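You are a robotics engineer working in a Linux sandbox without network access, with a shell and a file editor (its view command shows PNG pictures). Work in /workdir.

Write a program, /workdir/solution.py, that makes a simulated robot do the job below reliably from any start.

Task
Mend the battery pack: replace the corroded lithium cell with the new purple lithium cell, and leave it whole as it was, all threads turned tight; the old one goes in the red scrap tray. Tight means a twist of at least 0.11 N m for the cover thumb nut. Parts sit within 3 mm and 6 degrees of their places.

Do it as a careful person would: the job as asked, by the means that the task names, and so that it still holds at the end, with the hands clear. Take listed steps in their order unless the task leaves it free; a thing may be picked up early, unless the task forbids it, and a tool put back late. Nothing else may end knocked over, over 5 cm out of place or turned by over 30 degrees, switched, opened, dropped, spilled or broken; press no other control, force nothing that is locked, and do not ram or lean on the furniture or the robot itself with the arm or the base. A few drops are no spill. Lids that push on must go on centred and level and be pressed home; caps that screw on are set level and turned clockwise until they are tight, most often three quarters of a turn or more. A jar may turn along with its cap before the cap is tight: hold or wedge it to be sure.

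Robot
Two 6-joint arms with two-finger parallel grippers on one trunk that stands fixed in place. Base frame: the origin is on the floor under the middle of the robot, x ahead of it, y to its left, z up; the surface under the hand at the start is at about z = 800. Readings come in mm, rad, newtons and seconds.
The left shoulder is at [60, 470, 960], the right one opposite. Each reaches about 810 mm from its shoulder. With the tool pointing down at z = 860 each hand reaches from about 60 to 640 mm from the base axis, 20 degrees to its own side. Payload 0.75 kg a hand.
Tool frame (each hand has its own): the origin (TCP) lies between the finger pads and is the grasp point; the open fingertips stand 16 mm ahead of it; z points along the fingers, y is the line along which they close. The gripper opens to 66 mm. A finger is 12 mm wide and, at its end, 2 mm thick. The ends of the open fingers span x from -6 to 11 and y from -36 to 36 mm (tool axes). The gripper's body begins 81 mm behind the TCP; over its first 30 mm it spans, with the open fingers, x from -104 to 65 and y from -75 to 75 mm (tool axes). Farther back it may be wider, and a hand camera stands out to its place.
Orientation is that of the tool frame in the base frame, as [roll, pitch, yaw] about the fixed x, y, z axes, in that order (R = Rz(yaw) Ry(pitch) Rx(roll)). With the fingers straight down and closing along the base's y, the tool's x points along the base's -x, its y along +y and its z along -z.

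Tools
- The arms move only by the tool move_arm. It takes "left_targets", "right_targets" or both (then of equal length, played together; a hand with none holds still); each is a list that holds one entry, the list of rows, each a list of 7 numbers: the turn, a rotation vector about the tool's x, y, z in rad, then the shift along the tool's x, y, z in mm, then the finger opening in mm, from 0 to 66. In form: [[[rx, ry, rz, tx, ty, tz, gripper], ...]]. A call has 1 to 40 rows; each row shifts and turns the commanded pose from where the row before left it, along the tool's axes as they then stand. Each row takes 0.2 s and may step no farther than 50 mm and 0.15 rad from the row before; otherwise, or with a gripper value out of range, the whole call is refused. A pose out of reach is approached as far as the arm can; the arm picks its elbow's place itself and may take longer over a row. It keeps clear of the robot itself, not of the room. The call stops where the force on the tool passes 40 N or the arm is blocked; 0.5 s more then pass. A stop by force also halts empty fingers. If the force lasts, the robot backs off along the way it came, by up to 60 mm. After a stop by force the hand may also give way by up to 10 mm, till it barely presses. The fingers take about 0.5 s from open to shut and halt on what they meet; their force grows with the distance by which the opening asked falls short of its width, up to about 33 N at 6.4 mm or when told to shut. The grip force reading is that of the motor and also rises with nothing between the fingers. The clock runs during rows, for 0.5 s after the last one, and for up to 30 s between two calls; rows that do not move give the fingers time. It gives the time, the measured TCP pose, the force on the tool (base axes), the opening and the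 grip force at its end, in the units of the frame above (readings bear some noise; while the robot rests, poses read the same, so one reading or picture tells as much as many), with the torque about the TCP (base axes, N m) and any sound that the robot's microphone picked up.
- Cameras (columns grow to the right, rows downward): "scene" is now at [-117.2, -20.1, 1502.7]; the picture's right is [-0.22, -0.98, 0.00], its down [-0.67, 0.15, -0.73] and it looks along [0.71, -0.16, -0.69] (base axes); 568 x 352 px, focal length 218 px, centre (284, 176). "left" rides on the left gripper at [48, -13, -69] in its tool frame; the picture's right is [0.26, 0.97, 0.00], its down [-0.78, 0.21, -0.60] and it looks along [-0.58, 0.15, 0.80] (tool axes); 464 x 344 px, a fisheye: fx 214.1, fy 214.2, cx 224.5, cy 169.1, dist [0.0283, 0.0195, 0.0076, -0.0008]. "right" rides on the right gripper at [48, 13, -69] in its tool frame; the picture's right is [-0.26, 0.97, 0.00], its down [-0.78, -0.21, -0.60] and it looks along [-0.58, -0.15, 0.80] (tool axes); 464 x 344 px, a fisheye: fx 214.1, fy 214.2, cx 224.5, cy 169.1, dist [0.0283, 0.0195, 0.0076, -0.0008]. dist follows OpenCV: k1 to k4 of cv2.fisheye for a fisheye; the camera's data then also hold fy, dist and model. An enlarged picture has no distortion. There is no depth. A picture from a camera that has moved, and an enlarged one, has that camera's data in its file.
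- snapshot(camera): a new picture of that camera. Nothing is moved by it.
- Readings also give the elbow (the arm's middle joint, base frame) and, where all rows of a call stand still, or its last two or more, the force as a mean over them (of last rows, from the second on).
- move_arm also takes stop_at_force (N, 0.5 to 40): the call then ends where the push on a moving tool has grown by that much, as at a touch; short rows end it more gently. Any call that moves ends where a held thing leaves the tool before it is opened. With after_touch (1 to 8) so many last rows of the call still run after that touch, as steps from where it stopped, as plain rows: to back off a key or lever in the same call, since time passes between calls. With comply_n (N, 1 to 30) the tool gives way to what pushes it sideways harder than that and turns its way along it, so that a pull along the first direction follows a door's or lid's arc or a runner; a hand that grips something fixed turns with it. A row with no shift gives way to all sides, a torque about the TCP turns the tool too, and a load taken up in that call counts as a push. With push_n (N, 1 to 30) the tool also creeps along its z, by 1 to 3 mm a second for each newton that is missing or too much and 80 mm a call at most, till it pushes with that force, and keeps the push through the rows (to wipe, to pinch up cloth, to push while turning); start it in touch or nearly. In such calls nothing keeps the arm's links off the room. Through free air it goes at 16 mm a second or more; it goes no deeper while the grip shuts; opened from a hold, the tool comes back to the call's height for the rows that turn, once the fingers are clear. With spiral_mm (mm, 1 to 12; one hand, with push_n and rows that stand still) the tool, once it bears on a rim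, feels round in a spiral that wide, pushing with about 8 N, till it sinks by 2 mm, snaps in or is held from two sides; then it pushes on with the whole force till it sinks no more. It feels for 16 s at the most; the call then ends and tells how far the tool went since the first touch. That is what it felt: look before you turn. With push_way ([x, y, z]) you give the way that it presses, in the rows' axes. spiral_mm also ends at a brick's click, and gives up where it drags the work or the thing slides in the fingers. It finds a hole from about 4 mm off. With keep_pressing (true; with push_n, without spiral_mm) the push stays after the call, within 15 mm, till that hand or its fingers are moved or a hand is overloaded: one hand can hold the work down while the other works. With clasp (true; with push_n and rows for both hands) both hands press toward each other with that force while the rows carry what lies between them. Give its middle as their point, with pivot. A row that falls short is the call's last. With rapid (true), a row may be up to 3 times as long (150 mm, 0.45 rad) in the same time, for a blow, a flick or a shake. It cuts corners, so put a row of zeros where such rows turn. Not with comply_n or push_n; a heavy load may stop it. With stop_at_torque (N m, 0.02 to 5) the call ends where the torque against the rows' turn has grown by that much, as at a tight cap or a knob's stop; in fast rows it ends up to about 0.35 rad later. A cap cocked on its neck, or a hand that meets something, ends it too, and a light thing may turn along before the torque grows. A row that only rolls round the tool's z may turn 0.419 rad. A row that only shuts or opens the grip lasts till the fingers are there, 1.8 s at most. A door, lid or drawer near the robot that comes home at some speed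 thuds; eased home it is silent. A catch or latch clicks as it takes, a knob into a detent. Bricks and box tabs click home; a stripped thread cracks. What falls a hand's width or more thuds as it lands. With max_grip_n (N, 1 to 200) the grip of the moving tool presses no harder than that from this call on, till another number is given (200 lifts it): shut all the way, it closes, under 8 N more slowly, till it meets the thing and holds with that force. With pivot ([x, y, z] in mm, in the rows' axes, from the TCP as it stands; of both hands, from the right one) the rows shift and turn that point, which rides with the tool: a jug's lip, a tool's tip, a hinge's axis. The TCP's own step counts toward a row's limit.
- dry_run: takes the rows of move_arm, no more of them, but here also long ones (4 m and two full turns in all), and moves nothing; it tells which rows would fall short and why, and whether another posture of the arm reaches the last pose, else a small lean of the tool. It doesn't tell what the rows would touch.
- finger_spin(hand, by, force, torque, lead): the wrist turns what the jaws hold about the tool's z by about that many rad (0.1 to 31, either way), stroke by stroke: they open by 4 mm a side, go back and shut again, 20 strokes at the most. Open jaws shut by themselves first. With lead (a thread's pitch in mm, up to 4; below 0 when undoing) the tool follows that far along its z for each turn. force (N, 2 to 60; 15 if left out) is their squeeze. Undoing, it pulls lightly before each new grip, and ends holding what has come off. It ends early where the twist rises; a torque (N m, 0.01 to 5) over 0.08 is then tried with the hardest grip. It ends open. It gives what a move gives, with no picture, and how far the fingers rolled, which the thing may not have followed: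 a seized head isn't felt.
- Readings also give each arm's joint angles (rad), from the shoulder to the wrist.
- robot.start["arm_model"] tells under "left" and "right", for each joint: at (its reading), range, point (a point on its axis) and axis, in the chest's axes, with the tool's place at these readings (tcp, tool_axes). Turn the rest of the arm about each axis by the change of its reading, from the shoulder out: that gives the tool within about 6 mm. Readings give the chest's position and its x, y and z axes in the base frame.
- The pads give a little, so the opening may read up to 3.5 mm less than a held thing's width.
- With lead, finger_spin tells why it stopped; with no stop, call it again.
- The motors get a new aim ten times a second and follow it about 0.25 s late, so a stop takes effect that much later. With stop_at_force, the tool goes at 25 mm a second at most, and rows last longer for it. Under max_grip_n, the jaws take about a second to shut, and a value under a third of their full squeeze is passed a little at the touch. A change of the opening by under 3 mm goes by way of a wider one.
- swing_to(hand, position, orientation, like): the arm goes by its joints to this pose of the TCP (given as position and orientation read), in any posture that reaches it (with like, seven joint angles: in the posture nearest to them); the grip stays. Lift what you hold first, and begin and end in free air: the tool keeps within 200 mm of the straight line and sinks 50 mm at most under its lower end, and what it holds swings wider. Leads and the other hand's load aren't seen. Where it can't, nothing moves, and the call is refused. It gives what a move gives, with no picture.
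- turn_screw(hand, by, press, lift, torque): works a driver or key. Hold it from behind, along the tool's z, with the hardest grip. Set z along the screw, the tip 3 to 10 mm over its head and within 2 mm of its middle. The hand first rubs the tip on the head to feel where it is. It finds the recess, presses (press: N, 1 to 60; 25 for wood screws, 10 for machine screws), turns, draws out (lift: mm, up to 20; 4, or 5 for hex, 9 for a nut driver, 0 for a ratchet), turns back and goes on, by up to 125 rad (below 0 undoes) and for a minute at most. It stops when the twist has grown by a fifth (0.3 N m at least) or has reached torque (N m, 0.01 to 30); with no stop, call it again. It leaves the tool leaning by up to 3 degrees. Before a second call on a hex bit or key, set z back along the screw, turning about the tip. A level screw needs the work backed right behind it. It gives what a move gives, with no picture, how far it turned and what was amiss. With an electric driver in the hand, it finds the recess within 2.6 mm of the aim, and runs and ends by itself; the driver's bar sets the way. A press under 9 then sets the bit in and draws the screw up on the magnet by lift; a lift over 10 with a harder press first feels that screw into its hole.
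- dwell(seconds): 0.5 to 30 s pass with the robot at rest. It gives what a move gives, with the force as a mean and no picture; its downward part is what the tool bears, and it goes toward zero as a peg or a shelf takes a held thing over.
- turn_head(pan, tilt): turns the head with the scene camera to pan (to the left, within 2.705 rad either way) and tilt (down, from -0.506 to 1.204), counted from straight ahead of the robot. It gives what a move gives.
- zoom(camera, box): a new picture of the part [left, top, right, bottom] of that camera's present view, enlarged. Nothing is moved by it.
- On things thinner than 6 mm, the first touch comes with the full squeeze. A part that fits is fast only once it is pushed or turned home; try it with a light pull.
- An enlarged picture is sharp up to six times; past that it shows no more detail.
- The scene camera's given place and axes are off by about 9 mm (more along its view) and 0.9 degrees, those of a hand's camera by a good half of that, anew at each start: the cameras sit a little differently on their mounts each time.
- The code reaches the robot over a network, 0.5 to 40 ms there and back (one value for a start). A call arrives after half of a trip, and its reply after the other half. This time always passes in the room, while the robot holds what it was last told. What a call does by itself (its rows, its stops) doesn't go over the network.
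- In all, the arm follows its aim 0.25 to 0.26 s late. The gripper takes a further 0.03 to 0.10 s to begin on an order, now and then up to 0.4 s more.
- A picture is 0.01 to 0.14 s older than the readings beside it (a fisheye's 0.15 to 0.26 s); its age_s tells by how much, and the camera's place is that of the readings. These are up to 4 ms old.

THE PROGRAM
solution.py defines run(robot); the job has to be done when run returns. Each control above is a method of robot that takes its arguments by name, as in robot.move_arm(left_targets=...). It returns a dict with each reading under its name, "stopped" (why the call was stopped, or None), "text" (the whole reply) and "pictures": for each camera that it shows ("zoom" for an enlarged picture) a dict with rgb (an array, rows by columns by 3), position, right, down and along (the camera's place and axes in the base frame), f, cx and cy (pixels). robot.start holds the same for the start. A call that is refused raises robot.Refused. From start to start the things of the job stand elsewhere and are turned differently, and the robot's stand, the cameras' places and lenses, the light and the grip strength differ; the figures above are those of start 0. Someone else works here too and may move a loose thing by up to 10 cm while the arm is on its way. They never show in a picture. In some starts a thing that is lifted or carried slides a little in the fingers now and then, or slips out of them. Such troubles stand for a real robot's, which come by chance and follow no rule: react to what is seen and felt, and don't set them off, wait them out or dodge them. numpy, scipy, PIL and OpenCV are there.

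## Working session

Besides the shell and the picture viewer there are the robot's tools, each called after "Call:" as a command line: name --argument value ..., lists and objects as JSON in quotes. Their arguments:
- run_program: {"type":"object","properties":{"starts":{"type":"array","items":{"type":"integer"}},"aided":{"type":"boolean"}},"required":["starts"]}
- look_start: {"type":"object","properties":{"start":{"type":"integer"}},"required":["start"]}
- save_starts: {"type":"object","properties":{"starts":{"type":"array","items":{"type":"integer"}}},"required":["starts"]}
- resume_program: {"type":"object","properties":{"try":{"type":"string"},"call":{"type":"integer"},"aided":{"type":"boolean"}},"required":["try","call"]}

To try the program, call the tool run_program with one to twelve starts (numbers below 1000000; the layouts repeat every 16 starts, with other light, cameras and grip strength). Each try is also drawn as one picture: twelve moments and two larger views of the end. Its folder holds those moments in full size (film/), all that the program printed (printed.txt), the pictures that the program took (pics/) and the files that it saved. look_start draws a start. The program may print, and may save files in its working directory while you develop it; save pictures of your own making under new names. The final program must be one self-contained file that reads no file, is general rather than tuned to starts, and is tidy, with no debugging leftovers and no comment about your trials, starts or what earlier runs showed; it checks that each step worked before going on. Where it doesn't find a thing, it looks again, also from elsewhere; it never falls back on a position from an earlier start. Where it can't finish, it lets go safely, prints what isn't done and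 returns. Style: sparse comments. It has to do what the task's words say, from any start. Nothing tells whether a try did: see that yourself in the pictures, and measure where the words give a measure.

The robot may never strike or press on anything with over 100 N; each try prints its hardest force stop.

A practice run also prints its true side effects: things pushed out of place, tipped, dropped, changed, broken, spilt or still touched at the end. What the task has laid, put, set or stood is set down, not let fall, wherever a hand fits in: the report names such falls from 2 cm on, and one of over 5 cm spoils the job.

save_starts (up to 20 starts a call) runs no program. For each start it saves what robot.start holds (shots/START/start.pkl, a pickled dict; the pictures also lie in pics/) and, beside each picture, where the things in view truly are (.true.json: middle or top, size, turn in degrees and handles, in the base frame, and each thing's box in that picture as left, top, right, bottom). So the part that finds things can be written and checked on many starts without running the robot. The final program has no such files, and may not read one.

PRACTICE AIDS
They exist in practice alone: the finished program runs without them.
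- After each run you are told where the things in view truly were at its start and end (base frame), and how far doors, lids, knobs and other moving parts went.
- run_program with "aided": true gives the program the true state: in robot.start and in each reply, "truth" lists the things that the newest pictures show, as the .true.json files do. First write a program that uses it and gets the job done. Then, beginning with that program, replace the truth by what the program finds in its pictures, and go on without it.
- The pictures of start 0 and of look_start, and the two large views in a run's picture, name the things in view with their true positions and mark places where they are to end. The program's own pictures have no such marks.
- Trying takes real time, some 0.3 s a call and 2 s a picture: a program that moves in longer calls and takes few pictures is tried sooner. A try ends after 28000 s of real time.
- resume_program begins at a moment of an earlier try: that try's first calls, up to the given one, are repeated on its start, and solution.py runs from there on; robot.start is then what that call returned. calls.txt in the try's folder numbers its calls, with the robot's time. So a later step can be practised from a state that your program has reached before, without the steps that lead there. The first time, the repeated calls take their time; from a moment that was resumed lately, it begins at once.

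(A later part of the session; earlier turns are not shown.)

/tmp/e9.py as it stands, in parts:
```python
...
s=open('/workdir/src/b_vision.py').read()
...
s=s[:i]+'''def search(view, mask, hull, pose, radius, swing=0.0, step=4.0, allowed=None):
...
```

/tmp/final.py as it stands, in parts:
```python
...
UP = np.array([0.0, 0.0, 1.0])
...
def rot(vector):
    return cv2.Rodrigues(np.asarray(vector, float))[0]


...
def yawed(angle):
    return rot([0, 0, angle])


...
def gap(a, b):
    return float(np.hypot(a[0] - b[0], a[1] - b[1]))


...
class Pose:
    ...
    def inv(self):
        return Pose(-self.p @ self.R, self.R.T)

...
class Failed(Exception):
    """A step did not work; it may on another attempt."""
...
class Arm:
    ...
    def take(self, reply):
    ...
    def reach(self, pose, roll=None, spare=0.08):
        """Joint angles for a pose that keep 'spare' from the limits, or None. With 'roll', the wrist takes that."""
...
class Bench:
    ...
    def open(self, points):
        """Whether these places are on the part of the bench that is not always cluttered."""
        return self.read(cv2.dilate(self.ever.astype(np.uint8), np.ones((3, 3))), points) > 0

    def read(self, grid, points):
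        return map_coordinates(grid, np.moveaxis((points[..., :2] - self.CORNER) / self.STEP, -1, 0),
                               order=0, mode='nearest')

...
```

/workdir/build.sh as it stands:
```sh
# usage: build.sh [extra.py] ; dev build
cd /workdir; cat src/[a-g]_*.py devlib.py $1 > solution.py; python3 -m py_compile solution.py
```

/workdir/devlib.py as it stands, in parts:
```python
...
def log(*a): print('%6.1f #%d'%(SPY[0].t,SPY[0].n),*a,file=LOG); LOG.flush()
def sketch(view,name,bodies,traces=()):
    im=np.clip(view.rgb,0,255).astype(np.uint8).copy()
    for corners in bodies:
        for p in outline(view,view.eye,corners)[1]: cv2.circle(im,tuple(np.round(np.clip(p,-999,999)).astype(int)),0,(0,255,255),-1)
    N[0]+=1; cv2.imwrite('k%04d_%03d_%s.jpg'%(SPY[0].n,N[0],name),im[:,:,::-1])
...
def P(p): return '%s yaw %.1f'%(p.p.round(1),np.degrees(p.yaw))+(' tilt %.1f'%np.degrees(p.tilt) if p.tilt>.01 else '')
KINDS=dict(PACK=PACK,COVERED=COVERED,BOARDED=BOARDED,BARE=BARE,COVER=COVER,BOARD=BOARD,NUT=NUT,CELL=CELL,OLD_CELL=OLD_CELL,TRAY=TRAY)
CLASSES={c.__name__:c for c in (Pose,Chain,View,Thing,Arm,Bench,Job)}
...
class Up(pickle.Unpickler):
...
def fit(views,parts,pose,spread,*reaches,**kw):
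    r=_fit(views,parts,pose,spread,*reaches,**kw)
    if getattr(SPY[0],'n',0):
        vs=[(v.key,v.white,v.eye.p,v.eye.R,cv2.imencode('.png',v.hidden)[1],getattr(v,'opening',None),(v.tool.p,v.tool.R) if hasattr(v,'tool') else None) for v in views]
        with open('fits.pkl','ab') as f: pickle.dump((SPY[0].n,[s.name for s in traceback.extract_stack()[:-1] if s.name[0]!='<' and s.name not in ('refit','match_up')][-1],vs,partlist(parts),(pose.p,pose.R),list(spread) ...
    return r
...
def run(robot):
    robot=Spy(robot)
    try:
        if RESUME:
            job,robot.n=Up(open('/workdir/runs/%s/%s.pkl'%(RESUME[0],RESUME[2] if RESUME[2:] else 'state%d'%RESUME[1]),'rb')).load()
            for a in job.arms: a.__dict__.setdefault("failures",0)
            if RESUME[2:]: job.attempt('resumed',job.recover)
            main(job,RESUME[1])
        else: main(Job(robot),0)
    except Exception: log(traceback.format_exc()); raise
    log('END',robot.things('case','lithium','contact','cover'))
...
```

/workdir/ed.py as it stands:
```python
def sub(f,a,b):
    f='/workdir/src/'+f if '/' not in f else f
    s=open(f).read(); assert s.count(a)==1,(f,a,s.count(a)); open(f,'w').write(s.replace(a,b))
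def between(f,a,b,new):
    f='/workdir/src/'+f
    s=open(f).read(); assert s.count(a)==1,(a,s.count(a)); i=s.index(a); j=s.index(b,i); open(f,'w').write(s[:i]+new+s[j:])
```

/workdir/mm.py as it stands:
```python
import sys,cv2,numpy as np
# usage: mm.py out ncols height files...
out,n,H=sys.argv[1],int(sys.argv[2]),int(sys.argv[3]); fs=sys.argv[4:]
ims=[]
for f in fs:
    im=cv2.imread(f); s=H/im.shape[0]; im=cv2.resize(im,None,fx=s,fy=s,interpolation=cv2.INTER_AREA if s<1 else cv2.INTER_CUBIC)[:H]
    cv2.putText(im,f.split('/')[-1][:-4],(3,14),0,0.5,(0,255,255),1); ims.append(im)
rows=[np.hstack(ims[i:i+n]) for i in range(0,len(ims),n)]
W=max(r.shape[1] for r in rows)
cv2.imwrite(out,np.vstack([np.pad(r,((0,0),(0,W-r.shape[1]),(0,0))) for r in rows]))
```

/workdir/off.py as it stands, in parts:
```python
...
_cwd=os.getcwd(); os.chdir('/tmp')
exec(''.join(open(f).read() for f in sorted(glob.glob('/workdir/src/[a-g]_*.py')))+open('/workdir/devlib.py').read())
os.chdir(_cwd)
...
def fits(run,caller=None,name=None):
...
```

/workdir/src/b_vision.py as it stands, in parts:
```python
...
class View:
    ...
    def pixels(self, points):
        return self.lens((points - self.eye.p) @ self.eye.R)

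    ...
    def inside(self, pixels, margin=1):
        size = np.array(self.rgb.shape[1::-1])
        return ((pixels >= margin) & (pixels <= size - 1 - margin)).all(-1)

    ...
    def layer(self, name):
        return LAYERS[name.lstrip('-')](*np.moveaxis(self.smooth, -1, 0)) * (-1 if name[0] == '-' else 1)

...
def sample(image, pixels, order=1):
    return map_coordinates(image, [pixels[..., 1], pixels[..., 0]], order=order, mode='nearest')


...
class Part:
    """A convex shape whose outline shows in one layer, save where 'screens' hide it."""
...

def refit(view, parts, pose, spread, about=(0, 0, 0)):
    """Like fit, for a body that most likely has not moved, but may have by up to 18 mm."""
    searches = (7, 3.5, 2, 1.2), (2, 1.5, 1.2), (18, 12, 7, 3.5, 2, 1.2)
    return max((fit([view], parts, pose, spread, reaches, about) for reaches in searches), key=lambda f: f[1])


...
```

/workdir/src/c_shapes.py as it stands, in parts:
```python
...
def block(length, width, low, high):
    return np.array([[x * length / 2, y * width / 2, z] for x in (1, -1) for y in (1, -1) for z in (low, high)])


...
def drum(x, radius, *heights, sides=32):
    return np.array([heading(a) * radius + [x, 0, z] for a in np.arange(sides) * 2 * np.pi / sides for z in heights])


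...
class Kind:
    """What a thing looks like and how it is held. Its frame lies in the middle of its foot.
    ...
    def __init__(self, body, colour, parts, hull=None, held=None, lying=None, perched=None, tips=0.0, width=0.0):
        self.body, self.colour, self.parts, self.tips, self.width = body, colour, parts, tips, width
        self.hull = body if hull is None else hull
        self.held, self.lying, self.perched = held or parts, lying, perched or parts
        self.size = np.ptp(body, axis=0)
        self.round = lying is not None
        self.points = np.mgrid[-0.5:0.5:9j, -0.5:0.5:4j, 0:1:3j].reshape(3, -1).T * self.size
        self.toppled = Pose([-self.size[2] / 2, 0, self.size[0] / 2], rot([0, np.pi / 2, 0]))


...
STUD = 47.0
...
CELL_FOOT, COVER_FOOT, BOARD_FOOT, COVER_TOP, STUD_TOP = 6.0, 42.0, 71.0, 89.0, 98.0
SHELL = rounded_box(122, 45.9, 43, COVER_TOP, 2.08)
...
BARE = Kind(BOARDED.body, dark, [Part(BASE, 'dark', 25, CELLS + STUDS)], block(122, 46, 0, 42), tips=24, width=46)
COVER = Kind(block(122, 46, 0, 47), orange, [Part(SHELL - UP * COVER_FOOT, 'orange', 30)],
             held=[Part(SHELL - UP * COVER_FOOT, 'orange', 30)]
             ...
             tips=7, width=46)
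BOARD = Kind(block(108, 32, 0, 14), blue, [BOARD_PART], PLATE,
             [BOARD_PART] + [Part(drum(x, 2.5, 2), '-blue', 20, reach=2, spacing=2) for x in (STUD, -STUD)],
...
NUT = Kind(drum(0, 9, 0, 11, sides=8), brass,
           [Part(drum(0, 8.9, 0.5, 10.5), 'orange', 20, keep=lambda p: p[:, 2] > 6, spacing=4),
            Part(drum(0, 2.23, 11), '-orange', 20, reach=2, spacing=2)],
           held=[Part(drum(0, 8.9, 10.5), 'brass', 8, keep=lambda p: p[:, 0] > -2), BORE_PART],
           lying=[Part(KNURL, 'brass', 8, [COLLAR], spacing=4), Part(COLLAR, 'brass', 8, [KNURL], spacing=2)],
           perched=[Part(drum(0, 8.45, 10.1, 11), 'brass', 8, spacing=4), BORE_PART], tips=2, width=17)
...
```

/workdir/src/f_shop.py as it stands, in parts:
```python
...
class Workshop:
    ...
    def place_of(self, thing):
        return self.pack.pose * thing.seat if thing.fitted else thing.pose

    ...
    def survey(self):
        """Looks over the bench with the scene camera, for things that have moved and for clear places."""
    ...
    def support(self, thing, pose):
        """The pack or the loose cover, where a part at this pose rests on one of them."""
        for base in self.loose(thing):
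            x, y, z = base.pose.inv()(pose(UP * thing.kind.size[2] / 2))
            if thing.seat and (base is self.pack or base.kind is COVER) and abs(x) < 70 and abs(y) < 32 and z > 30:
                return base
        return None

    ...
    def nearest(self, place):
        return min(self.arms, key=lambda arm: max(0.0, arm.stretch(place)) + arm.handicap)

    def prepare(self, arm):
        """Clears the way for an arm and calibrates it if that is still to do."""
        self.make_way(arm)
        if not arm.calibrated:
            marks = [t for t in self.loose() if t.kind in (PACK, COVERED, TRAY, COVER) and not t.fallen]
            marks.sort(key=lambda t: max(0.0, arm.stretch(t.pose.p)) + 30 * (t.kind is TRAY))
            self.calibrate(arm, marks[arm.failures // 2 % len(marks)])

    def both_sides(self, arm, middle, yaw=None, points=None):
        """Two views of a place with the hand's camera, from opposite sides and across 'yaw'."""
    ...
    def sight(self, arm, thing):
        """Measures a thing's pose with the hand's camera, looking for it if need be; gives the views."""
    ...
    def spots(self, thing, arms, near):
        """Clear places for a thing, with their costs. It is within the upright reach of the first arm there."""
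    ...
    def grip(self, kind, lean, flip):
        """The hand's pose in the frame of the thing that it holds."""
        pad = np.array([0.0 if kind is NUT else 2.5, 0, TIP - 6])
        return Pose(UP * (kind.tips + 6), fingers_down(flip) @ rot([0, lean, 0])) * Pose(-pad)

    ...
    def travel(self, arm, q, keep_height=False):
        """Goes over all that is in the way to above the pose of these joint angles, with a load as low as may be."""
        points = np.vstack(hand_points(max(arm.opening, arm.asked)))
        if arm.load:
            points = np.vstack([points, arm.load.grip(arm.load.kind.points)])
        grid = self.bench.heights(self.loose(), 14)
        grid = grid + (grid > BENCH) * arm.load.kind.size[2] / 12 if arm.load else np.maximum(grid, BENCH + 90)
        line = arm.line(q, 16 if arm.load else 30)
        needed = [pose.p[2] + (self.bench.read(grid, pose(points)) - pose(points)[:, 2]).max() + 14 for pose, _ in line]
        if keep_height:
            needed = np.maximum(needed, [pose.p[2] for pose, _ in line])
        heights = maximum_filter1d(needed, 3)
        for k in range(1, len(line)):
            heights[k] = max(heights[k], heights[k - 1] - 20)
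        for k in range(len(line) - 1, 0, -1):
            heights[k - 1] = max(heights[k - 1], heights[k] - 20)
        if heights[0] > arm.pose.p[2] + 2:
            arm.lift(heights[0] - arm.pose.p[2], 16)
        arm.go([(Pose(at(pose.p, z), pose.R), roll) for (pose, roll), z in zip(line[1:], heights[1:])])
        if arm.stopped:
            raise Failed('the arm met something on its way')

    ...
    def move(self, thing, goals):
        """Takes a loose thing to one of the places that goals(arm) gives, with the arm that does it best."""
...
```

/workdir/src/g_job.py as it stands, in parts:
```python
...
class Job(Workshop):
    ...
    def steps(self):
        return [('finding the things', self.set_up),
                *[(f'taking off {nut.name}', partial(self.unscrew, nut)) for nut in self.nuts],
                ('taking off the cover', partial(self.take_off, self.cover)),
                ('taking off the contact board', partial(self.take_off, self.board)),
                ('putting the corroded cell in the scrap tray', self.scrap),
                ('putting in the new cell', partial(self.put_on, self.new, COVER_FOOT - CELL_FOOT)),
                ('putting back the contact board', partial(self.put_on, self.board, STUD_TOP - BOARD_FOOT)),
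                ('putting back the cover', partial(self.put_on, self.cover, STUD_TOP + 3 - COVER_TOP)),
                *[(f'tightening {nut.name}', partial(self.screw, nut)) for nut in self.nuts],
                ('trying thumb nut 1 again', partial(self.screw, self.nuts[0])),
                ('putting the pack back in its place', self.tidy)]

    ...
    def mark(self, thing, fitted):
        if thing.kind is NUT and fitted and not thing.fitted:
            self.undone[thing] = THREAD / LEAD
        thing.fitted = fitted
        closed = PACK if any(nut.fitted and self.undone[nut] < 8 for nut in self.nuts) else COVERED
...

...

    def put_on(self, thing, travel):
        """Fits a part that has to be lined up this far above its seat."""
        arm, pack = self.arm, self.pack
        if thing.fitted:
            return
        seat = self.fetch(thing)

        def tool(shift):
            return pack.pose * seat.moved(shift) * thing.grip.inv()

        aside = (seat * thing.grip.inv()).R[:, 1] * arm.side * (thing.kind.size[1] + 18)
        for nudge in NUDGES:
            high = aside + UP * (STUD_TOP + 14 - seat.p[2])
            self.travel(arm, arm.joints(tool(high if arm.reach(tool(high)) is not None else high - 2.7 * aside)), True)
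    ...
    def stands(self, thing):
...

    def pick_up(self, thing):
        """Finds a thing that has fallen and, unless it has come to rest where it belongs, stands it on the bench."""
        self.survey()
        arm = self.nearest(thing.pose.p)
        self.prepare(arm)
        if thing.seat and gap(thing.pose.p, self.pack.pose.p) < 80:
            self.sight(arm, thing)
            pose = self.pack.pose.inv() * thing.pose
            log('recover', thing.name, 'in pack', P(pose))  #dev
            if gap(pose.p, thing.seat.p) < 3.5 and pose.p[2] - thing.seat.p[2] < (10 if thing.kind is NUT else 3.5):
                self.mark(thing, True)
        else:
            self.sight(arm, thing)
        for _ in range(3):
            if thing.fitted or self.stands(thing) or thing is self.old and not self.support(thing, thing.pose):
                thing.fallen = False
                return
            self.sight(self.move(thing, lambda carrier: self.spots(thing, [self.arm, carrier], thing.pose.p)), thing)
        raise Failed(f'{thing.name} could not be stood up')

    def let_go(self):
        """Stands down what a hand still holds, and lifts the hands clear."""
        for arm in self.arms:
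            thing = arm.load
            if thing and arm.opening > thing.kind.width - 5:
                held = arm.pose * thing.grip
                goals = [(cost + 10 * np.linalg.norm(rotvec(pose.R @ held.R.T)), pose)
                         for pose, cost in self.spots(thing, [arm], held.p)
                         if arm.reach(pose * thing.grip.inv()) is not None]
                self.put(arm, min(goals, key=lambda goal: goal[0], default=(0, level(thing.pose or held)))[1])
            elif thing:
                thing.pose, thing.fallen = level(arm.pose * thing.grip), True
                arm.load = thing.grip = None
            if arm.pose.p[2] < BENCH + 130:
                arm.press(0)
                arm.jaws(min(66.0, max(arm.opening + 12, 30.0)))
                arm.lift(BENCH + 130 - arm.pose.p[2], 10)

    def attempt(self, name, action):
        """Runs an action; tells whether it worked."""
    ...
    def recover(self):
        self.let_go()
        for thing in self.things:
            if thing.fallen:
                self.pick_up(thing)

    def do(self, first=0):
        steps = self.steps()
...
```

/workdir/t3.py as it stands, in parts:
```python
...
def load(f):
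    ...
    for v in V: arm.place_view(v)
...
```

```bash
cd /workdir && grep -vE "shows|survey" runs/047_start69/log.txt | cut -c1-250
```

```text
 396.0 #345 sight left the pack [358.   80.5 800. ] yaw 55.4 share [0.88 0.88 0.88] moved [-0.   -0.13 -0.03]
 401.1 #349 confirm the pack 0.98 [-0.07  0.47  0.05]
 404.6 #352 grasp the cover miss [-0.55 -0.5   0.69] q [ 0.93  0.59  1.36 -0.    1.19 -1.25] lean 0.00
 415.3 #359 regard the cover share 0.98 [-0.23 -0.1   0.39] [-0.13 -0.38 -0.29] grip [ 1.6   0.1  21.61]
 418.7 #363 put the cover [360. 320. 800.] yaw 180.0 z -3.5 F 2 21 height 1.0
 425.5 #369 [('tery case', [358.0, 78.0, 849.0], -124.0, 0), ('act board', [357.0, 78.0, 878.0], -124.0, 0), ('ery cover', [358.0, 316.0, 823.0], 0.0, 0)]
 433.9 #377 sight left the pack [358.5  80.9 800.6] yaw 55.4 share [0.86 0.86 0.86] moved [0.44 0.42 0.65]
 442.6 #384 sight left the cover [360.6 318.6 800.4] yaw -180.0 share [0.99 0.99 0.99] moved [ 0.07 -0.98  0.44]
 448.0 #388 confirm the cover 1.00 [0.05 0.54 0.32]
 452.8 #393 grasp the cover miss [-0.31 -0.32  0.26] q [0.48 0.25 2.12 0.   0.77 0.47] lean 0.00
 462.9 #401 regard the cover share 0.99 [0.08 0.34 1.11] [ 0.25 -0.34  0.24] grip [ 2.73 -0.34 21.44]
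 463.7 #403 check pack 0.81 [ 0.23 -0.05  0.  ] 0.1
 474.1 #412    peck miss [-0.23  0.03  0.66] depth 7.2 drift [-0.14 -0.02]
 475.6 #413 seated the cover proud 0.0
 484.5 #419 END [('tery case', [358.0, 78.0, 849.0], -124.0, 0), ('hium cell', [432.0, -180.0, 832.0], -22.0, 0), ('act board', [358.0, 78.0, 878.0], -124.0, 0), ('ery cover', [358.0, 77.0, 865.0], -124.0, 0), ('thumb nut', [279.0, 175.0, 805.0], 113
```

```bash
cd /workdir && python3 - <<'E'
from ed import *
between('c_shapes.py',"COVER = Kind(","BOARD = Kind(",'''COVER_PART = Part(SHELL - UP * COVER_FOOT, 'orange', 30)
HOLES = [Part(drum(x, 2.5, 47), '-orange', 25, reach=2, spacing=2) for x in (STUD, -STUD)]
COVER = Kind(block(122, 46, 0, 47), orange, [COVER_PART], held=[COVER_PART] + HOLES, tips=7, width=46)
UPSET_COVER = Kind(COVER.body, orange, COVER.parts, tips=32, width=46)
''')
sub('c_shapes.py',"self.held, self.lying, self.perched = held or parts, lying, perched or parts","self.held, self.lying, self.perched = held or parts, lying or parts, perched or parts")
sub('/workdir/devlib.py',"COVER=COVER,","COVER=COVER,UPSET_COVER=UPSET_COVER,")
between('g_job.py',"    def pick_up(self, thing):","    def let_go(self):",'''    def true_pose_of_cover(self, arm):
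        """The cover has the same outline on each of its long faces; its holes tell which it lies on."""
        pose, middle = self.cover.pose, Pose(UP * COVER.size[2] / 2)
        ways = [pose * middle * Pose(R=rot([k * np.pi / 2, 0, 0])) * middle.inv() for k in range(4)]
        seen = np.zeros(4)
        for aside in (0, 45, -45):
            for view in self.both_sides(arm, self.cover.middle + pose.R[:, 1] * aside, pose.yaw, pose(COVER.body)):
                sketch(view, 'holes', [way(p.corners) for p in HOLES for way in ways])  #dev
                seen += [sum(holed(view, way, hole) for hole in HOLES) for way in ways]
            log('holes', seen)  #dev
            if np.sort(seen)[-1] > np.sort(seen)[-2] + 1:
                return ways[int(seen.argmax())]
        raise Failed('which way up the cover lies cannot be told')

    def upend_cover(self, arm):
        """Stands the cover on its end, unless it is mouth down; from there one move turns it so."""
        cover = self.cover
        turn = cover.pose.inv() * self.true_pose_of_cover(arm)
        if turn.tilt < 1:
            return False

        def goals(carrier):
            ends = [(pose * end, cost) for pose, cost in self.spots(cover, [carrier], cover.pose.p)
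                    for end in (COVER.toppled, COVER.toppled * Pose(R=yawed(np.pi)))]
            grips = [self.grip(COVER, lean, flip) for lean in (0.85, -0.85) for flip in (0, np.pi)]
            return [(pose, cost) for pose, cost in ends
                    if any(tool.tilt > 2 and carrier.reach(tool) is not None
                           for tool in (pose * turn * grip for grip in grips))]

        cover.kind = UPSET_COVER
        try:
            self.move(cover, goals)
        finally:
            cover.kind = COVER
        cover.pose = cover.pose * turn
        return True

    def pick_up(self, thing):
        """Finds a thing that has fallen and, unless it has come to rest where it belongs, stands it on the bench."""
        self.survey()
        arm = self.nearest(thing.pose.p)
        self.prepare(arm)
        self.sight(arm, thing)
        if thing.seat:
            pose = self.pack.pose.inv() * thing.pose
            log('recover', thing.name, 'in pack', P(pose))  #dev
            proud = (pose(thing.kind.body) - thing.seat(thing.kind.body))[:, 2].max()
            if gap(pose.p, thing.seat.p) < 3.5 and proud < (10 if thing.kind is NUT else 3):
                self.mark(thing, True)
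        for _ in range(4):
            if thing.fitted or thing is self.old and not self.support(thing, thing.pose):
                break
            if not self.stands(thing):
                arm = self.move(thing, lambda carrier: self.spots(thing, [self.arm, carrier], thing.pose.p))
                self.sight(arm, thing)
            elif thing is not self.cover or not self.upend_cover(arm):
                break
        else:
            raise Failed(f'{thing.name} could not be stood up')
        thing.fallen = False

''')
sub('g_job.py',"""        self.let_go()
        for thing in self.things:
""","""        self.let_go()
        if self.cover.fallen and self.board.fitted and not self.cover.fitted:
            self.board.pose, self.board.fallen = self.place_of(self.board), True  # the fall may have tipped it
            self.mark(self.board, False)
        for thing in self.things:
""")
sub('b_vision.py',"def refit(",'''def holed(view, pose, hole):
    """Whether the view shows this hole of a body at about this pose."""
    return fit([view], [hole], pose, [1.5, 1.5, 1.5, 1e-4, 1e-4, 1e-4], (2, 1.2))[1] > 0.7


def refit(''')
E
cat > /tmp/x3.py <<'E'
RESUME=('044_start69',3)
def main(job,k):
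    a=job.arm; c=job.cover
    a.load=c; c.grip=job.grip(COVER,0,0).inv(); job.mark(c,False); SPY[0].n=357; a.asked=0.
    job.attempt('x',lambda:a.take(SPY[0].start))
    job.attempt('x',job.recover)
    job.survey()
E
sh build.sh /tmp/x3.py
```

```text
(no output)
```

Call:
resume_program --try "044_start69" --call 357 --aided true

```text
start 69: the program ran to its end; ended at 462 s after 50 calls; force stops 0; side effects: none; picture: runs/048_start69/film.png
truly, at the start (base frame, mm): battery case middle [410.0, 46.0, 849.0], turned -123.0 degrees; purple lithium cell middle [432.0, -180.0, 832.0], turned -22.0 degrees; orange battery cover middle [410.0, 46.0, 865.0], turned -123.0 degrees; cover thumb nut middle [435.0, 85.0, 894.0], turned -123.0 degrees; cover thumb nut middle [384.0, 6.0, 894.0], turned -123.0 degrees; red scrap tray top [320.0, -90.0, 804.0], turned 86.0 degrees; red scrap tray middle [320.0, -90.0, 812.0], turned 86.0 degrees; purple spare board middle [495.0, 295.0, 804.0], turned -113.0 degrees; steel parts dish middle [570.0, -100.0, 821.0], turned -90.0 degrees; pliers middle [581.0, 229.0, 807.0], turned 2.0 degrees; parts scale middle [610.0, 130.0, 809.0], turned -90.0 degrees; silver rechargeable cell middle [540.0, 330.0, 807.0], turned 169.0 degrees
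truly, at the end (base frame, mm): battery case middle [358.0, 78.0, 849.0], turned -124.0 degrees; purple lithium cell middle [371.0, 98.0, 838.0], turned -124.0 degrees; purple lithium cell middle [432.0, -180.0, 832.0], turned -22.0 degrees; purple lithium cell middle [344.0, 59.0, 838.0], turned -124.0 degrees; blue contact board middle [357.0, 80.0, 883.0], turned -125.0 degrees; orange battery cover middle [435.0, 202.0, 823.0], turned -62.0 degrees; cover thumb nut middle [279.0, 175.0, 805.0], turned 113.0 degrees; cover thumb nut middle [340.0, 229.0, 805.0], turned 112.0 degrees; corroded lithium cell middle [358.0, 78.0, 838.0], turned -124.0 degrees; red scrap tray top [320.0, -90.0, 804.0], turned 86.0 degrees; purple spare board middle [495.0, 295.0, 804.0], turned -113.0 degrees; wing nut middle [508.0, 535.0, 807.0], turned -50.0 degrees; silver rechargeable cell middle [540.0, 330.0, 807.0], turned 169.0 degrees; circuit board with a cold joint middle [550.0, 470.0, 806.0], turned -84.0 degrees; red scrap tray middle [320.0, -90.0, 812.0], turned 86.0 degrees; large washer middle [503.0, 575.0, 801.0], turned -10.0 degrees
truly, parts that move: parts scale tare button slides from 0 (shut) to 2 (open) mm: -0 at the start, -0 to -0 on the way, -0 at the end
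x: the cover left the fingers
x: which way up the cover lies cannot be told
```

```bash
cd /workdir && grep -vE "shows|survey" runs/048_start69/log.txt | cut -c1-350
```

```text
 413.1 #357 TROUBLE x the cover left the fingers 
 424.7 #368 sight left the cover [377.6 218.7 801.1] yaw -44.3 share [0.01 0.01 0.01 0.03 0.03] moved [ 18.41 -11.21   1.09]
 431.9 #376    seek the cover 0.75 0.98 [437.2 204.3 800.2] yaw -62.4
 431.9 #376    seek the cover 0.81 1.00 [437.5 203.6 799.6] yaw -62.4
 439.9 #383 sight left the cover [436.9 204.3 799.8] yaw -62.5 share [0.79 0.79 0.79 0.36 0.41 0.48 0.43] moved [-0.51  0.73  0.17]
 439.9 #383 recover the cover in pack [146.6   5.5  -0.2] yaw -117.8
 446.1 #390 holes [0. 0. 0. 0.]
 452.3 #397 holes [0. 0. 0. 0.]
 458.8 #404 holes [0. 0. 0. 0.]
 458.8 #404 TROUBLE x which way up the cover lies cannot be told 
 462.3 #407 END [('tery case', [358.0, 78.0, 849.0], -124.0, 0), ('hium cell', [371.0, 98.0, 838.0], -124.0, 0), ('hium cell', [432.0, -180.0, 832.0], -22.0, 0), ('hium cell', [344.0, 59.0, 838.0], -124.0, 0), ('act board', [357.0, 80.0, 883.0], -125.0, 15), ('ery cover', [435.0, 202.0, 823.0], -62.0, 90), ('thumb nut', [279.0, 175.0, 805.0], 113.0
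```

```bash
cd /workdir && python3 mm.py /tmp/m.png 3 400 runs/048_start69/k*holes*
```

```text
(no output)
```

View /tmp/m.png

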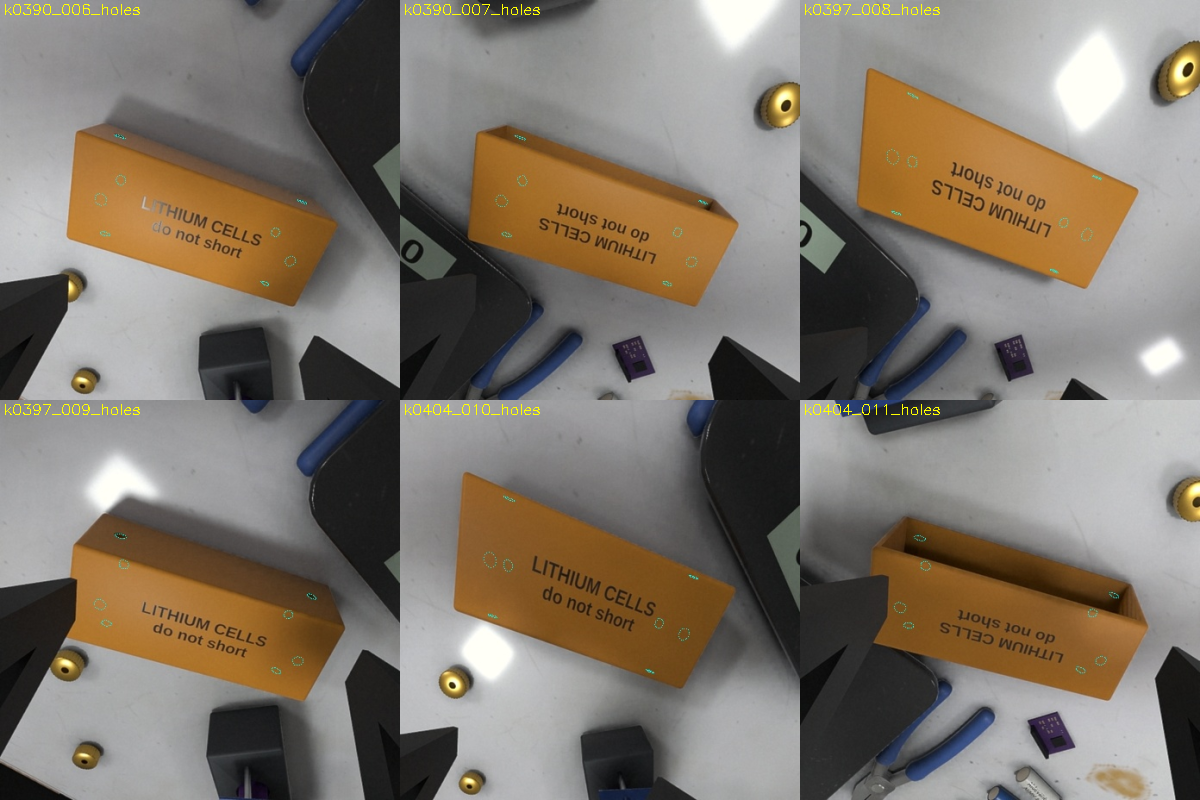

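```bash
cd /workdir && python3 - <<'E'
from ed import *
between('b_vision.py',"def holed(","def refit(",'''def blot(view, layer, pose, radius):
    """By what share the layer falls in a round spot at this pose, against the ring round it."""
    spot, ring = (view.pixels(pose(drum(0, r, 0))) for r in (0.4 * radius, 2.2 * radius))
    if not view.inside(ring).all() or sample(view.hidden, ring, 0).any():
        return 0.0
    values = view.layer(layer)
    return 1 - sample(values, spot).min() / max(sample(values, ring).min(), 15) if sample(values, ring).min() > 15 else 0.0


''')
E
cat > t.py <<'E'
from off import *
def ways(pose):
    middle=Pose(UP*23.5); return [pose * middle * Pose(R=rot([k * np.pi / 2, 0, 0])) * middle.inv() for k in range(4)]
def sc(v,pose): return np.array([[blot(v,'orange',w*Pose([x,0,46.5]),2.5) for x in (STUD,-STUD)] for w in ways(pose)]).T
seen={}
for r in fits('048_start69',name='COVER.parts'):
    if r.share>.7: pose=r.result
for r in fits('048_start69',caller='holed'):
    seen[round(r.views[0].eye.p.sum(),1)]=r.views[0]
for v in seen.values(): print(sc(v,pose).ravel())
for run in ['044_start6%d'%k for k in (1,2,3,4,5,6,8)]:
    best=None
    for r in fits(run,caller='sight',name='COVER.parts'):
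        if r.share>.7: best=r
    if best:
        for v in best.views: print(run,sc(v,best.result).ravel())
E
python3 t.py
```

```text
[-0.06 -0.08 -0.06 -0.15 -0.02 -0.01 -0.01 -0.09]
[-0.03 -0.16 -0.01 -0.04 -0.01 -1.02 -0.   -0.02]
[-0.01 -0.01 -0.01 -0.02 -0.01 -0.01 -0.   -0.01]
[-0.1  -0.03 -0.74  0.05 -0.04 -0.02 -0.76  0.16]
[-0.02 -0.01 -0.02 -0.01 -0.01 -0.01  0.   -0.02]
[ 0.   -0.22 -2.32 -0.01  0.   -0.36 -1.55 -0.02]
044_start61 [ 0.94 -0.   -0.01 -0.13  0.97 -0.01 -0.01 -0.06]
044_start61 [ 0.97 -0.16  0.   -0.    0.96 -0.1  -0.02 -0.01]
044_start62 [ 0.96 -0.02 -0.01 -0.11  0.89 -0.01  0.   -0.08]
044_start62 [ 0.91 -0.1  -0.01 -0.01  0.97 -0.14 -0.01 -0.02]
044_start63 [ 0.97  0.01 -0.01 -0.1   0.91 -0.02  0.   -0.09]
044_start63 [ 0.88 -0.12 -0.   -0.    0.97 -0.17 -0.01 -0.02]
044_start64 [ 0.94 -0.01 -0.03 -0.12  0.92 -0.01 -0.01 -0.08]
044_start64 [ 0.88 -0.12  0.   -0.01  0.94 -0.13 -0.02 -0.02]
044_start65 [ 0.96  0.01 -0.01 -0.13  0.93 -0.02 -0.01 -0.08]
044_start65 [ 0.89 -0.14 -0.   -0.01  0.94 -0.17 -0.02 -0.02]
044_start66 [ 0.92 -0.1  -0.02 -0.02  0.99 -0.17 -0.02  0.01]
044_start66 [ 1.   -0.02 -0.03 -0.22  0.87 -0.02 -0.   -0.12]
044_start68 [ 0.96 -0.02 -0.02 -0.16  0.92 -0.01 -0.01 -0.06]
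044_start68 [ 0.92 -0.1  -0.01 -0.02  0.96 -0.13 -0.02 -0.01]
```

```bash
cd /workdir && python3 - <<'E'
from ed import *
between('b_vision.py',"def blot(","def refit(",'''def blot(view, pose, radius):
    """By what share a round spot at this pose is less red than the ring round it."""
    spot = view.pixels(pose(np.vstack([drum(0, share * radius, 0) for share in (0.3, 0.7)])))
    ring = view.pixels(pose(drum(0, 2.4 * radius, 0)))
    if not view.inside(ring).all() or sample(view.hidden, ring, 0).any():
        return 0.0
    red = view.smooth[..., 0]
    return 1 - sample(red, spot).min() / (np.percentile(sample(red, ring), 20) + 1)


''')
between('g_job.py',"        seen = np.zeros(4)","    def upend_cover",'''        views = [view for aside in (50, -50)
                 for view in self.both_sides(arm, pose(middle([0, aside, 0])), pose.yaw, pose(COVER.body))]
        holes = [Pose([x, 0, COVER.size[2] - 1]) for x in (STUD, -STUD)]
        seen = [max(min(blot(view, way * hole, 2.5) for hole in holes) for view in views) for way in ways]
        for view in views: sketch(view, 'holes', [way(p.corners) for p in COVER.held[1:] for way in ways])  #dev
        log('holes', np.array(seen))  #dev
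        if max(seen) < 0.2:
            raise Failed('which way up the cover lies cannot be told')
        return ways[int(np.argmax(seen))]

''')
between('c_shapes.py',"COVER_PART = ","UPSET_COVER",'''COVER_PART = Part(SHELL - UP * COVER_FOOT, 'orange', 30)
COVER = Kind(block(122, 46, 0, 47), orange, [COVER_PART],
             held=[COVER_PART] + [Part(drum(x, 2.5, 47), '-orange', 25, reach=2, spacing=2) for x in (STUD, -STUD)],
             tips=7, width=46)
''')
E
sed -i "s/blot(v,'orange',w/blot(v,w/; s/46.5/46/" t.py; python3 t.py; sh build.sh /tmp/x3.py
```

```text
[-0.04 -0.05 -0.03 -0.02 -0.01  0.01 -0.01 -0.01]
[-0.02 -0.07 -0.   -0.01 -0.01 -0.21  0.01  0.  ]
[-0.01  0.01  0.   -0.    0.01 -0.    0.01 -0.  ]
[-0.04 -0.   -0.36  0.34  0.01  0.01 -0.53  0.44]
[0.01 0.02 0.01 0.   0.01 0.01 0.02 0.01]
[ 0.   -0.14 -1.86 -0.    0.01  0.16 -1.46  0.01]
044_start61 [0.8  0.02 0.   0.01 0.73 0.   0.   0.01]
044_start61 [ 0.79  0.01  0.02  0.01  0.71  0.01 -0.01  0.01]
044_start62 [0.79 0.   0.02 0.01 0.93 0.01 0.01 0.02]
044_start62 [ 0.93  0.    0.01  0.01  0.72  0.02  0.   -0.01]
044_start63 [0.79 0.01 0.02 0.01 0.93 0.   0.01 0.01]
044_start63 [ 0.92  0.01  0.    0.    0.71  0.01 -0.01  0.01]
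044_start64 [ 0.79  0.01 -0.01  0.01  0.94  0.01 -0.    0.02]
044_start64 [ 0.91 -0.    0.02  0.    0.74  0.01 -0.02 -0.01]
044_start65 [0.77 0.02 0.02 0.02 0.92 0.   0.01 0.03]
044_start65 [ 0.91  0.01  0.03  0.01  0.68  0.01 -0.01 -0.  ]
044_start66 [ 0.95  0.03 -0.    0.01  0.78  0.03  0.03  0.03]
044_start66 [ 0.7   0.   -0.01  0.01  0.91  0.02  0.02  0.03]
044_start68 [0.67 0.   0.   0.01 0.94 0.01 0.   0.01]
044_start68 [ 0.92 -0.01  0.01  0.01  0.87 -0.03 -0.02  0.01]
```

Call:
resume_program --try "044_start69" --call 357 --aided true

```text
start 69: the program ran to its end; ended at 615 s after 173 calls; force stops 0; side effects: none; picture: runs/049_start69/film.png
truly, at the start (base frame, mm): battery case middle [410.0, 46.0, 849.0], turned -123.0 degrees; purple lithium cell middle [432.0, -180.0, 832.0], turned -22.0 degrees; orange battery cover middle [410.0, 46.0, 865.0], turned -123.0 degrees; cover thumb nut middle [435.0, 85.0, 894.0], turned -123.0 degrees; cover thumb nut middle [384.0, 6.0, 894.0], turned -123.0 degrees; red scrap tray top [320.0, -90.0, 804.0], turned 86.0 degrees; red scrap tray middle [320.0, -90.0, 812.0], turned 86.0 degrees; purple spare board middle [495.0, 295.0, 804.0], turned -113.0 degrees; steel parts dish middle [570.0, -100.0, 821.0], turned -90.0 degrees; pliers middle [581.0, 229.0, 807.0], turned 2.0 degrees; parts scale middle [610.0, 130.0, 809.0], turned -90.0 degrees; silver rechargeable cell middle [540.0, 330.0, 807.0], turned 169.0 degrees
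truly, at the end (base frame, mm): battery case middle [357.0, 79.0, 849.0], turned -124.0 degrees; purple lithium cell middle [371.0, 98.0, 838.0], turned -124.0 degrees; purple lithium cell middle [432.0, -180.0, 832.0], turned -22.0 degrees; purple lithium cell middle [344.0, 59.0, 838.0], turned -124.0 degrees; blue contact board middle [422.0, 248.0, 807.0], turned -89.0 degrees; orange battery cover middle [330.0, 369.0, 823.0], turned -90.0 degrees; cover thumb nut middle [279.0, 175.0, 805.0], turned 113.0 degrees; cover thumb nut middle [340.0, 229.0, 805.0], turned 112.0 degrees; corroded lithium cell middle [357.0, 78.0, 838.0], turned -124.0 degrees; red scrap tray top [320.0, -90.0, 804.0], turned 86.0 degrees; purple spare board middle [495.0, 295.0, 804.0], turned -113.0 degrees; wing nut middle [508.0, 535.0, 807.0], turned -50.0 degrees; silver rechargeable cell middle [540.0, 330.0, 807.0], turned 169.0 degrees; circuit board with a cold joint middle [550.0, 470.0, 806.0], turned -84.0 degrees; red scrap tray middle [320.0, -90.0, 812.0], turned 86.0 degrees; large washer middle [503.0, 575.0, 801.0], turned -10.0 degrees
truly, parts that move: parts scale tare button slides from 0 (shut) to 2 (open) mm: -0 at the start, -0 to -0 on the way, -0 at the end; top drawer unit drawer slides from 0 (shut) to 455 (open) mm: 0 at the start, 0 to 0 on the way, 0 at the end
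x: the cover left the fingers
```

```bash
cd /workdir && grep -vE "shows|survey" runs/049_start69/log.txt | cut -c1-350
```

```text
 413.1 #357 TROUBLE x the cover left the fingers 
 424.7 #368 sight left the cover [379.3 217.  801.5] yaw -44.9 share [0.01 0.01 0.01 0.03 0.04] moved [ 20.04 -12.87   1.46]
 431.8 #376    seek the cover 0.79 0.96 [437.3 204.2 800.5] yaw -62.6
 431.8 #376    seek the cover 0.82 1.00 [437.5 203.8 799.5] yaw -62.3
 439.3 #383 sight left the cover [436.8 204.6 799.9] yaw -62.5 share [0.88 0.88 0.88] moved [-0.67  0.79  0.41]
 439.3 #383 recover the cover in pack [146.8   5.8  -0.1] yaw -117.8
 451.9 #397 holes [0.01 0.01 0.   0.32]
 451.9 #397 move the cover [89.84   inf]
 459.9 #404 sight left the cover [437.  204.6 800. ] yaw -62.5 share [0.99 0.99 0.99] moved [ 0.17 -0.03  0.04]
 467.8 #408 confirm the cover 0.88 [-0.18 -0.23  1.22]
 470.5 #411 grasp the cover miss [ 0.22 -0.43  1.49] q [ 0.68  0.73  1.22 -0.12  1.48 -0.39] lean 0.30
 483.3 #418 regard the cover share 0.92 [-0.47 -1.74 -1.87] [-0.98  0.96 -0.08] grip [-9.14 -1.74 45.94]
 486.8 #422 put the cover [340.2 339.6 861. ] yaw 176.6 tilt 90.0 z -3.5 F 2 23 height 2.6
 490.8 #425 move the cover [167.27    inf]
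 501.5 #433 sight left the cover [331.1 373.1 861.9] yaw 167.9 tilt 89.9 share [0.87 0.87 0.87] moved [-0.59  0.42  0.89]
 508.8 #437 confirm the cover 1.00 [-1.3  -0.89 -0.06]
 514.4 #442 grasp the cover miss [ 0.38 -0.07 -0.31] q [ 0.44  0.51  1.69 -0.09  1.66 -0.12] lean 0.72
 525.5 #449 regard the cover share 0.67 [-0.12 -0.37 -1.02] [ 0.22 -0.89  0.51] grip [12.3   0.37 18.47]
 529.1 #453 put the cover [332. 372. 800.] yaw -90.0 z -3.5 F 1 19 height 0.7
 542.3 #464 sight left the cover [332.6 371.7 800.5] yaw -90.6 share [0.88 0.88 0.88] moved [ 1.52 -1.66  0.52]
 554.7 #478 holes [0.82 0.01 0.   0.  ]
 569.1 #488 sight left the contact board [358.8  80.5 876.4] yaw 54.9 tilt 15.5 share [0.98 0.98 0.98] moved [ 0.7  -0.06  5.45]
 569.1 #488 recover the contact board in pack [ 0.3 -0.6 76.5] yaw -0.4 tilt 15.5
 569.1 #488 move the contact board [50.26   inf]
 575.3 #495 sight left the contact board [358.8  80.4 876.3] yaw 54.9 tilt 15.4 share [0.97 0.98 0.97] moved [ 0.68 -0.16  5.33]
 581.6 #499 confirm the contact board 0.98 [0.07 0.51 0.59]
 586.0 #504 grasp the contact board miss [ 0.51  0.52 -0.06] q [ 0.89  0.39  1.62  0.12  0.89 -1.35] lean 0.27
 594.2 #511 regard the contact board share 0.99 [ 0.39 -0.16  0.4 ] [-0.93 -1.01 -0.24] grip [ 3.61  0.16 20.08]
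 599.5 #516 put the contact board [424. 252. 800.] yaw 90.0 z -6 F 3 16 height 0.9
 610.9 #527 sight left the contact board [423.8 250.7 800.6] yaw 90.5 share [0.99 0.99 0.99] moved [-1.15 -0.4   0.58]
 614.5 #530 END [('tery case', [357.0, 79.0, 849.0], -124.0, 0), ('hium cell', [371.0, 98.0, 838.0], -124.0, 0), ('hium cell', [432.0, -180.0, 832.0], -22.0, 0), ('hium cell', [344.0, 59.0, 838.0], -124.0, 0), ('act board', [422.0, 248.0, 807.0], -89.0, 0), ('ery cover', [330.0, 369.0, 823.0], -90.0, 0), ('thumb nut', [279.0, 175.0, 805.0], 113.0, 
```

```bash
cd /workdir && python3 - <<'E'
from ed import *
sub('g_job.py',"""        if self.cover.fallen and self.board.fitted and not self.cover.fitted:
            self.board.pose, self.board.fallen = self.place_of(self.board), True  # the fall may have tipped it
            self.mark(self.board, False)
""","")
sub('g_job.py',"""                self.mark(thing, True)
        for _ in range(4):
""","""                self.mark(thing, True)
        if thing is self.cover and not thing.fitted and self.board.fitted:
            self.board.pose, self.board.fallen = self.place_of(self.board), True  # the cover may have tipped it
            self.mark(self.board, False)
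        for _ in range(4):
""")
sub('g_job.py',"partial(self.put_on, self.new, COVER_FOOT - CELL_FOOT)","partial(self.build_up, self.new)")
sub('g_job.py',"partial(self.put_on, self.board, STUD_TOP - BOARD_FOOT)","partial(self.build_up, self.board)")
sub('g_job.py',"partial(self.put_on, self.cover, STUD_TOP + 3 - COVER_TOP)","partial(self.build_up, self.cover)")
sub('g_job.py',"""    def put_on(self, thing, travel):
        \"\"\"Fits a part that has to be lined up this far above its seat.\"\"\"
        arm, pack = self.arm, self.pack
        if thing.fitted:
            return
""","""    def build_up(self, last):
        \"\"\"Fits the parts that are off, in their order, up to this one.\"\"\"
        for thing, travel in ((self.new, COVER_FOOT - CELL_FOOT), (self.board, STUD_TOP - BOARD_FOOT),
                              (self.cover, STUD_TOP + 3 - COVER_TOP)):
            if not thing.fitted:
                self.put_on(thing, travel)
            if thing is last:
                return

    def put_on(self, thing, travel):
        \"\"\"Fits a part that has to be lined up this far above its seat.\"\"\"
        arm, pack = self.arm, self.pack
""")
E
grep -A45 "== putting back the cover" runs/044_start68/log.txt | grep -vE "shows|survey" | cut -c1-250;  grep -h "seated" runs/04*/log.txt | awk '{print $5,$(NF)}' | sort | awk '{a[$1]=a[$1]" "$2} END{for(k in a) print k,a[k]}'
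```

```text
 711.1 #618 == putting back the cover
 723.6 #628 sight left the pack [331.7  68.  800.9] yaw 104.4 share [0.87 0.87 0.07] moved [-0.07 -0.52  0.78]
 731.6 #635 sight left the cover [354.2 289.5 800.6] yaw 179.6 share [0.96 0.96 0.96] moved [ 0.52 -0.77  0.57]
 737.5 #640 confirm the cover 1.00 [-0.35  0.14 -0.15]
 740.3 #643 grasp the cover miss [0.04 0.33 1.07] q [0.58 0.21 2.11 0.   0.82 0.57] lean 0.00
 748.7 #650 regard the cover share 0.98 [0.84 0.05 0.14] [ 0.17 -0.16 -0.11] grip [ 2.31 -0.05 36.52]
 749.5 #652 check pack 0.99 [ 0.45  0.13 -0.03] -0.1
 757.3 #658    peck miss [ 0.   -0.03 -0.7 ] depth 6.8 drift [0.11 0.08]
 758.8 #659 seated the cover proud 3.1
 758.8 #659 TROUBLE putting back the cover the cover does not go home 
 766.7 #663 regard the cover share 1.00 [ 0.24 -0.05 -3.93] [-0.09 -0.36  0.19] grip [ 2.53 -0.   40.45]
 770.0 #667 put the cover [384. 448. 800.] yaw 60.0 z -3.5 F 1 22 height 0.4
 790.5 #683 sight left the pack [331.7  67.6 800.4] yaw 104.4 share [0.88 0.88 0.08] moved [-0.5  -0.52 -0.48]
 799.7 #690 sight left the cover [386.6 446.8 800.6] yaw 60.1 share [0.87 0.87 0.87] moved [ 0.5  -0.63  0.64]
 810.0 #694 confirm the cover 1.00 [-0.59  0.13  0.03]
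 812.8 #697 grasp the cover miss [0.14 0.37 0.87] q [ 0.1   0.14  2.22  0.    0.78 -1.99] lean 0.01
 823.6 #704 regard the cover share 1.00 [0.36 0.07 0.43] [ 0.18 -0.35  0.02] grip [ 3.28 -0.07 36.31]
 824.4 #706 check pack 1.00 [ 0.13  0.51 -0.01] -0.1
 835.2 #716    peck miss [0.31 0.07 0.04] depth 7.6 drift [-0.09 -0.02]
 836.7 #717 seated the cover proud -0.4
 839.9 #720 CHECKPOINT 9 call 720 cpu 26 []
 839.9 #720 == tightening thumb nut 1
new  -0.2 -0.3 -0.3 -0.4 -0.4 -0.6 -0.6 -0.6 -0.7 -0.7 -0.7 -0.8 -0.9 -1.5 0.1
cover  -0.1 -0.1 -0.1 -0.1 -0.2 -0.2 -0.3 -0.4 -0.5 -0.5 -0.8 0.0 0.0 0.1 0.2 0.7 3.1
contact  -0.0 -0.0 -0.3 0.2 0.3 0.3 0.4 0.5 0.5 0.6 0.8 1.0 1.0 1.1 1.4
```

```bash
cd /workdir && python3 - <<'E'
from ed import *
sub('f_shop.py',"arm.load.kind.size[2] / 12","arm.load.kind.size[2] / 4")
sub('/workdir/devlib.py',"""    try:
        if RESUME:
""","""    global RESUME
    if RESUME=='auto':
        import glob,re
        c=[(f.split('/')[-2],int(m.group(2))) for f in sorted(glob.glob('/workdir/runs/0[4-9]*/log.txt')+glob.glob('/workdir/runs/[1-9]*/log.txt')) for m in re.finditer(r'^ *([\\d.]+) #\\d+ CHECKPOINT (\\d+)',open(f).read(),re.M) if abs(float(m.group(1))-robot.t)<.06 and os.path.exists(f[:-7]+'state%s.pkl'%m.group(2)) and np.abs(Up(open(f[:-7]+'state%s.pkl'%m.group(2),'rb')).load()[0].arms[0].reading.p-robot.start['left_position']).max()<1]
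        RESUME=c[0]; log('RESUME',c)
    try:
        if RESUME:
""")
E
cat > /tmp/x4.py <<'E'
RESUME='auto'
def main(job,k):
    real=job.true_pose_of_cover
    way={'044_start62':2,'044_start63':1,'044_start64':2,'044_start65':3}[RESUME[0]]
    def fake(arm):
        job.true_pose_of_cover=real
        pose, middle = job.cover.pose, Pose(UP * COVER.size[2] / 2)
        return pose * middle * Pose(R=rot([way * np.pi / 2, 0, 0])) * middle.inv()
    job.true_pose_of_cover=fake
    job.cover.fallen=True; job.board.fitted=False
    for _ in range(4):
        if job.attempt('x',job.recover): break
    job.survey()
E
sh build.sh /tmp/x4.py; grep -H "CHECKPOINT 4" runs/044_start6[2345]/log.txt | cut -c1-90
```

```text
runs/044_start62/log.txt: 429.0 #362 CHECKPOINT 4 call 362 cpu 12 []
runs/044_start63/log.txt: 438.4 #369 CHECKPOINT 4 call 369 cpu 11 []
runs/044_start64/log.txt: 367.7 #313 CHECKPOINT 4 call 313 cpu 8 []
runs/044_start65/log.txt: 431.1 #365 CHECKPOINT 4 call 365 cpu 12 []
```

Call:
resume_program --try "044_start62" --call 362 --aided true

```text
start 62: the program ran to its end; ended at 682 s after 199 calls; force stops 0; side effects: none; picture: runs/050_start62/film.png
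truly, at the start (base frame, mm): battery case middle [429.0, -8.0, 849.0], turned -88.0 degrees; purple lithium cell middle [344.0, -122.0, 832.0], turned 130.0 degrees; orange battery cover middle [429.0, -8.0, 865.0], turned -88.0 degrees; cover thumb nut middle [427.0, 39.0, 894.0], turned -88.0 degrees; cover thumb nut middle [431.0, -55.0, 894.0], turned -88.0 degrees; red scrap tray top [433.0, -183.0, 804.0], turned 15.0 degrees; red scrap tray middle [433.0, -183.0, 812.0], turned 15.0 degrees; purple spare board middle [545.0, 245.0, 804.0], turned -113.0 degrees; steel parts dish middle [620.0, -150.0, 821.0], turned -90.0 degrees; pliers middle [631.0, 179.0, 807.0], turned 2.0 degrees; silver rechargeable cell middle [590.0, 280.0, 807.0], turned 169.0 degrees; blue rechargeable cell middle [620.0, 280.0, 807.0], turned 174.0 degrees; parts scale middle [660.0, 80.0, 809.0], turned -90.0 degrees; green rechargeable cell middle [650.0, 280.0, 807.0], turned -180.0 degrees
truly, at the end (base frame, mm): battery case middle [352.0, 95.0, 849.0], turned -90.0 degrees; purple lithium cell middle [352.0, 119.0, 838.0], turned -91.0 degrees; purple lithium cell middle [344.0, -122.0, 832.0], turned 130.0 degrees; purple lithium cell middle [351.0, 72.0, 838.0], turned -90.0 degrees; blue contact board middle [352.0, 95.0, 878.0], turned -91.0 degrees; orange battery cover middle [444.0, 559.0, 823.0], turned 89.0 degrees; cover thumb nut middle [415.0, 247.0, 805.0], turned 136.0 degrees; cover thumb nut middle [335.0, 244.0, 805.0], turned 113.0 degrees; corroded lithium cell middle [352.0, 96.0, 838.0], turned -91.0 degrees; red scrap tray top [433.0, -183.0, 804.0], turned 15.0 degrees; red scrap tray middle [433.0, -183.0, 812.0], turned 15.0 degrees;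 wing nut middle [558.0, 485.0, 807.0], turned -50.0 degrees; large nut middle [538.0, 560.0, 803.0], turned -90.0 degrees; large washer middle [553.0, 525.0, 801.0], turned -10.0 degrees; purple spare board middle [545.0, 245.0, 804.0], turned -113.0 degrees
truly, parts that move: top drawer unit drawer slides from 0 (shut) to 455 (open) mm: 0 at the start, 0 to 0 on the way, 0 at the end
x: the cover could not be stood up
```

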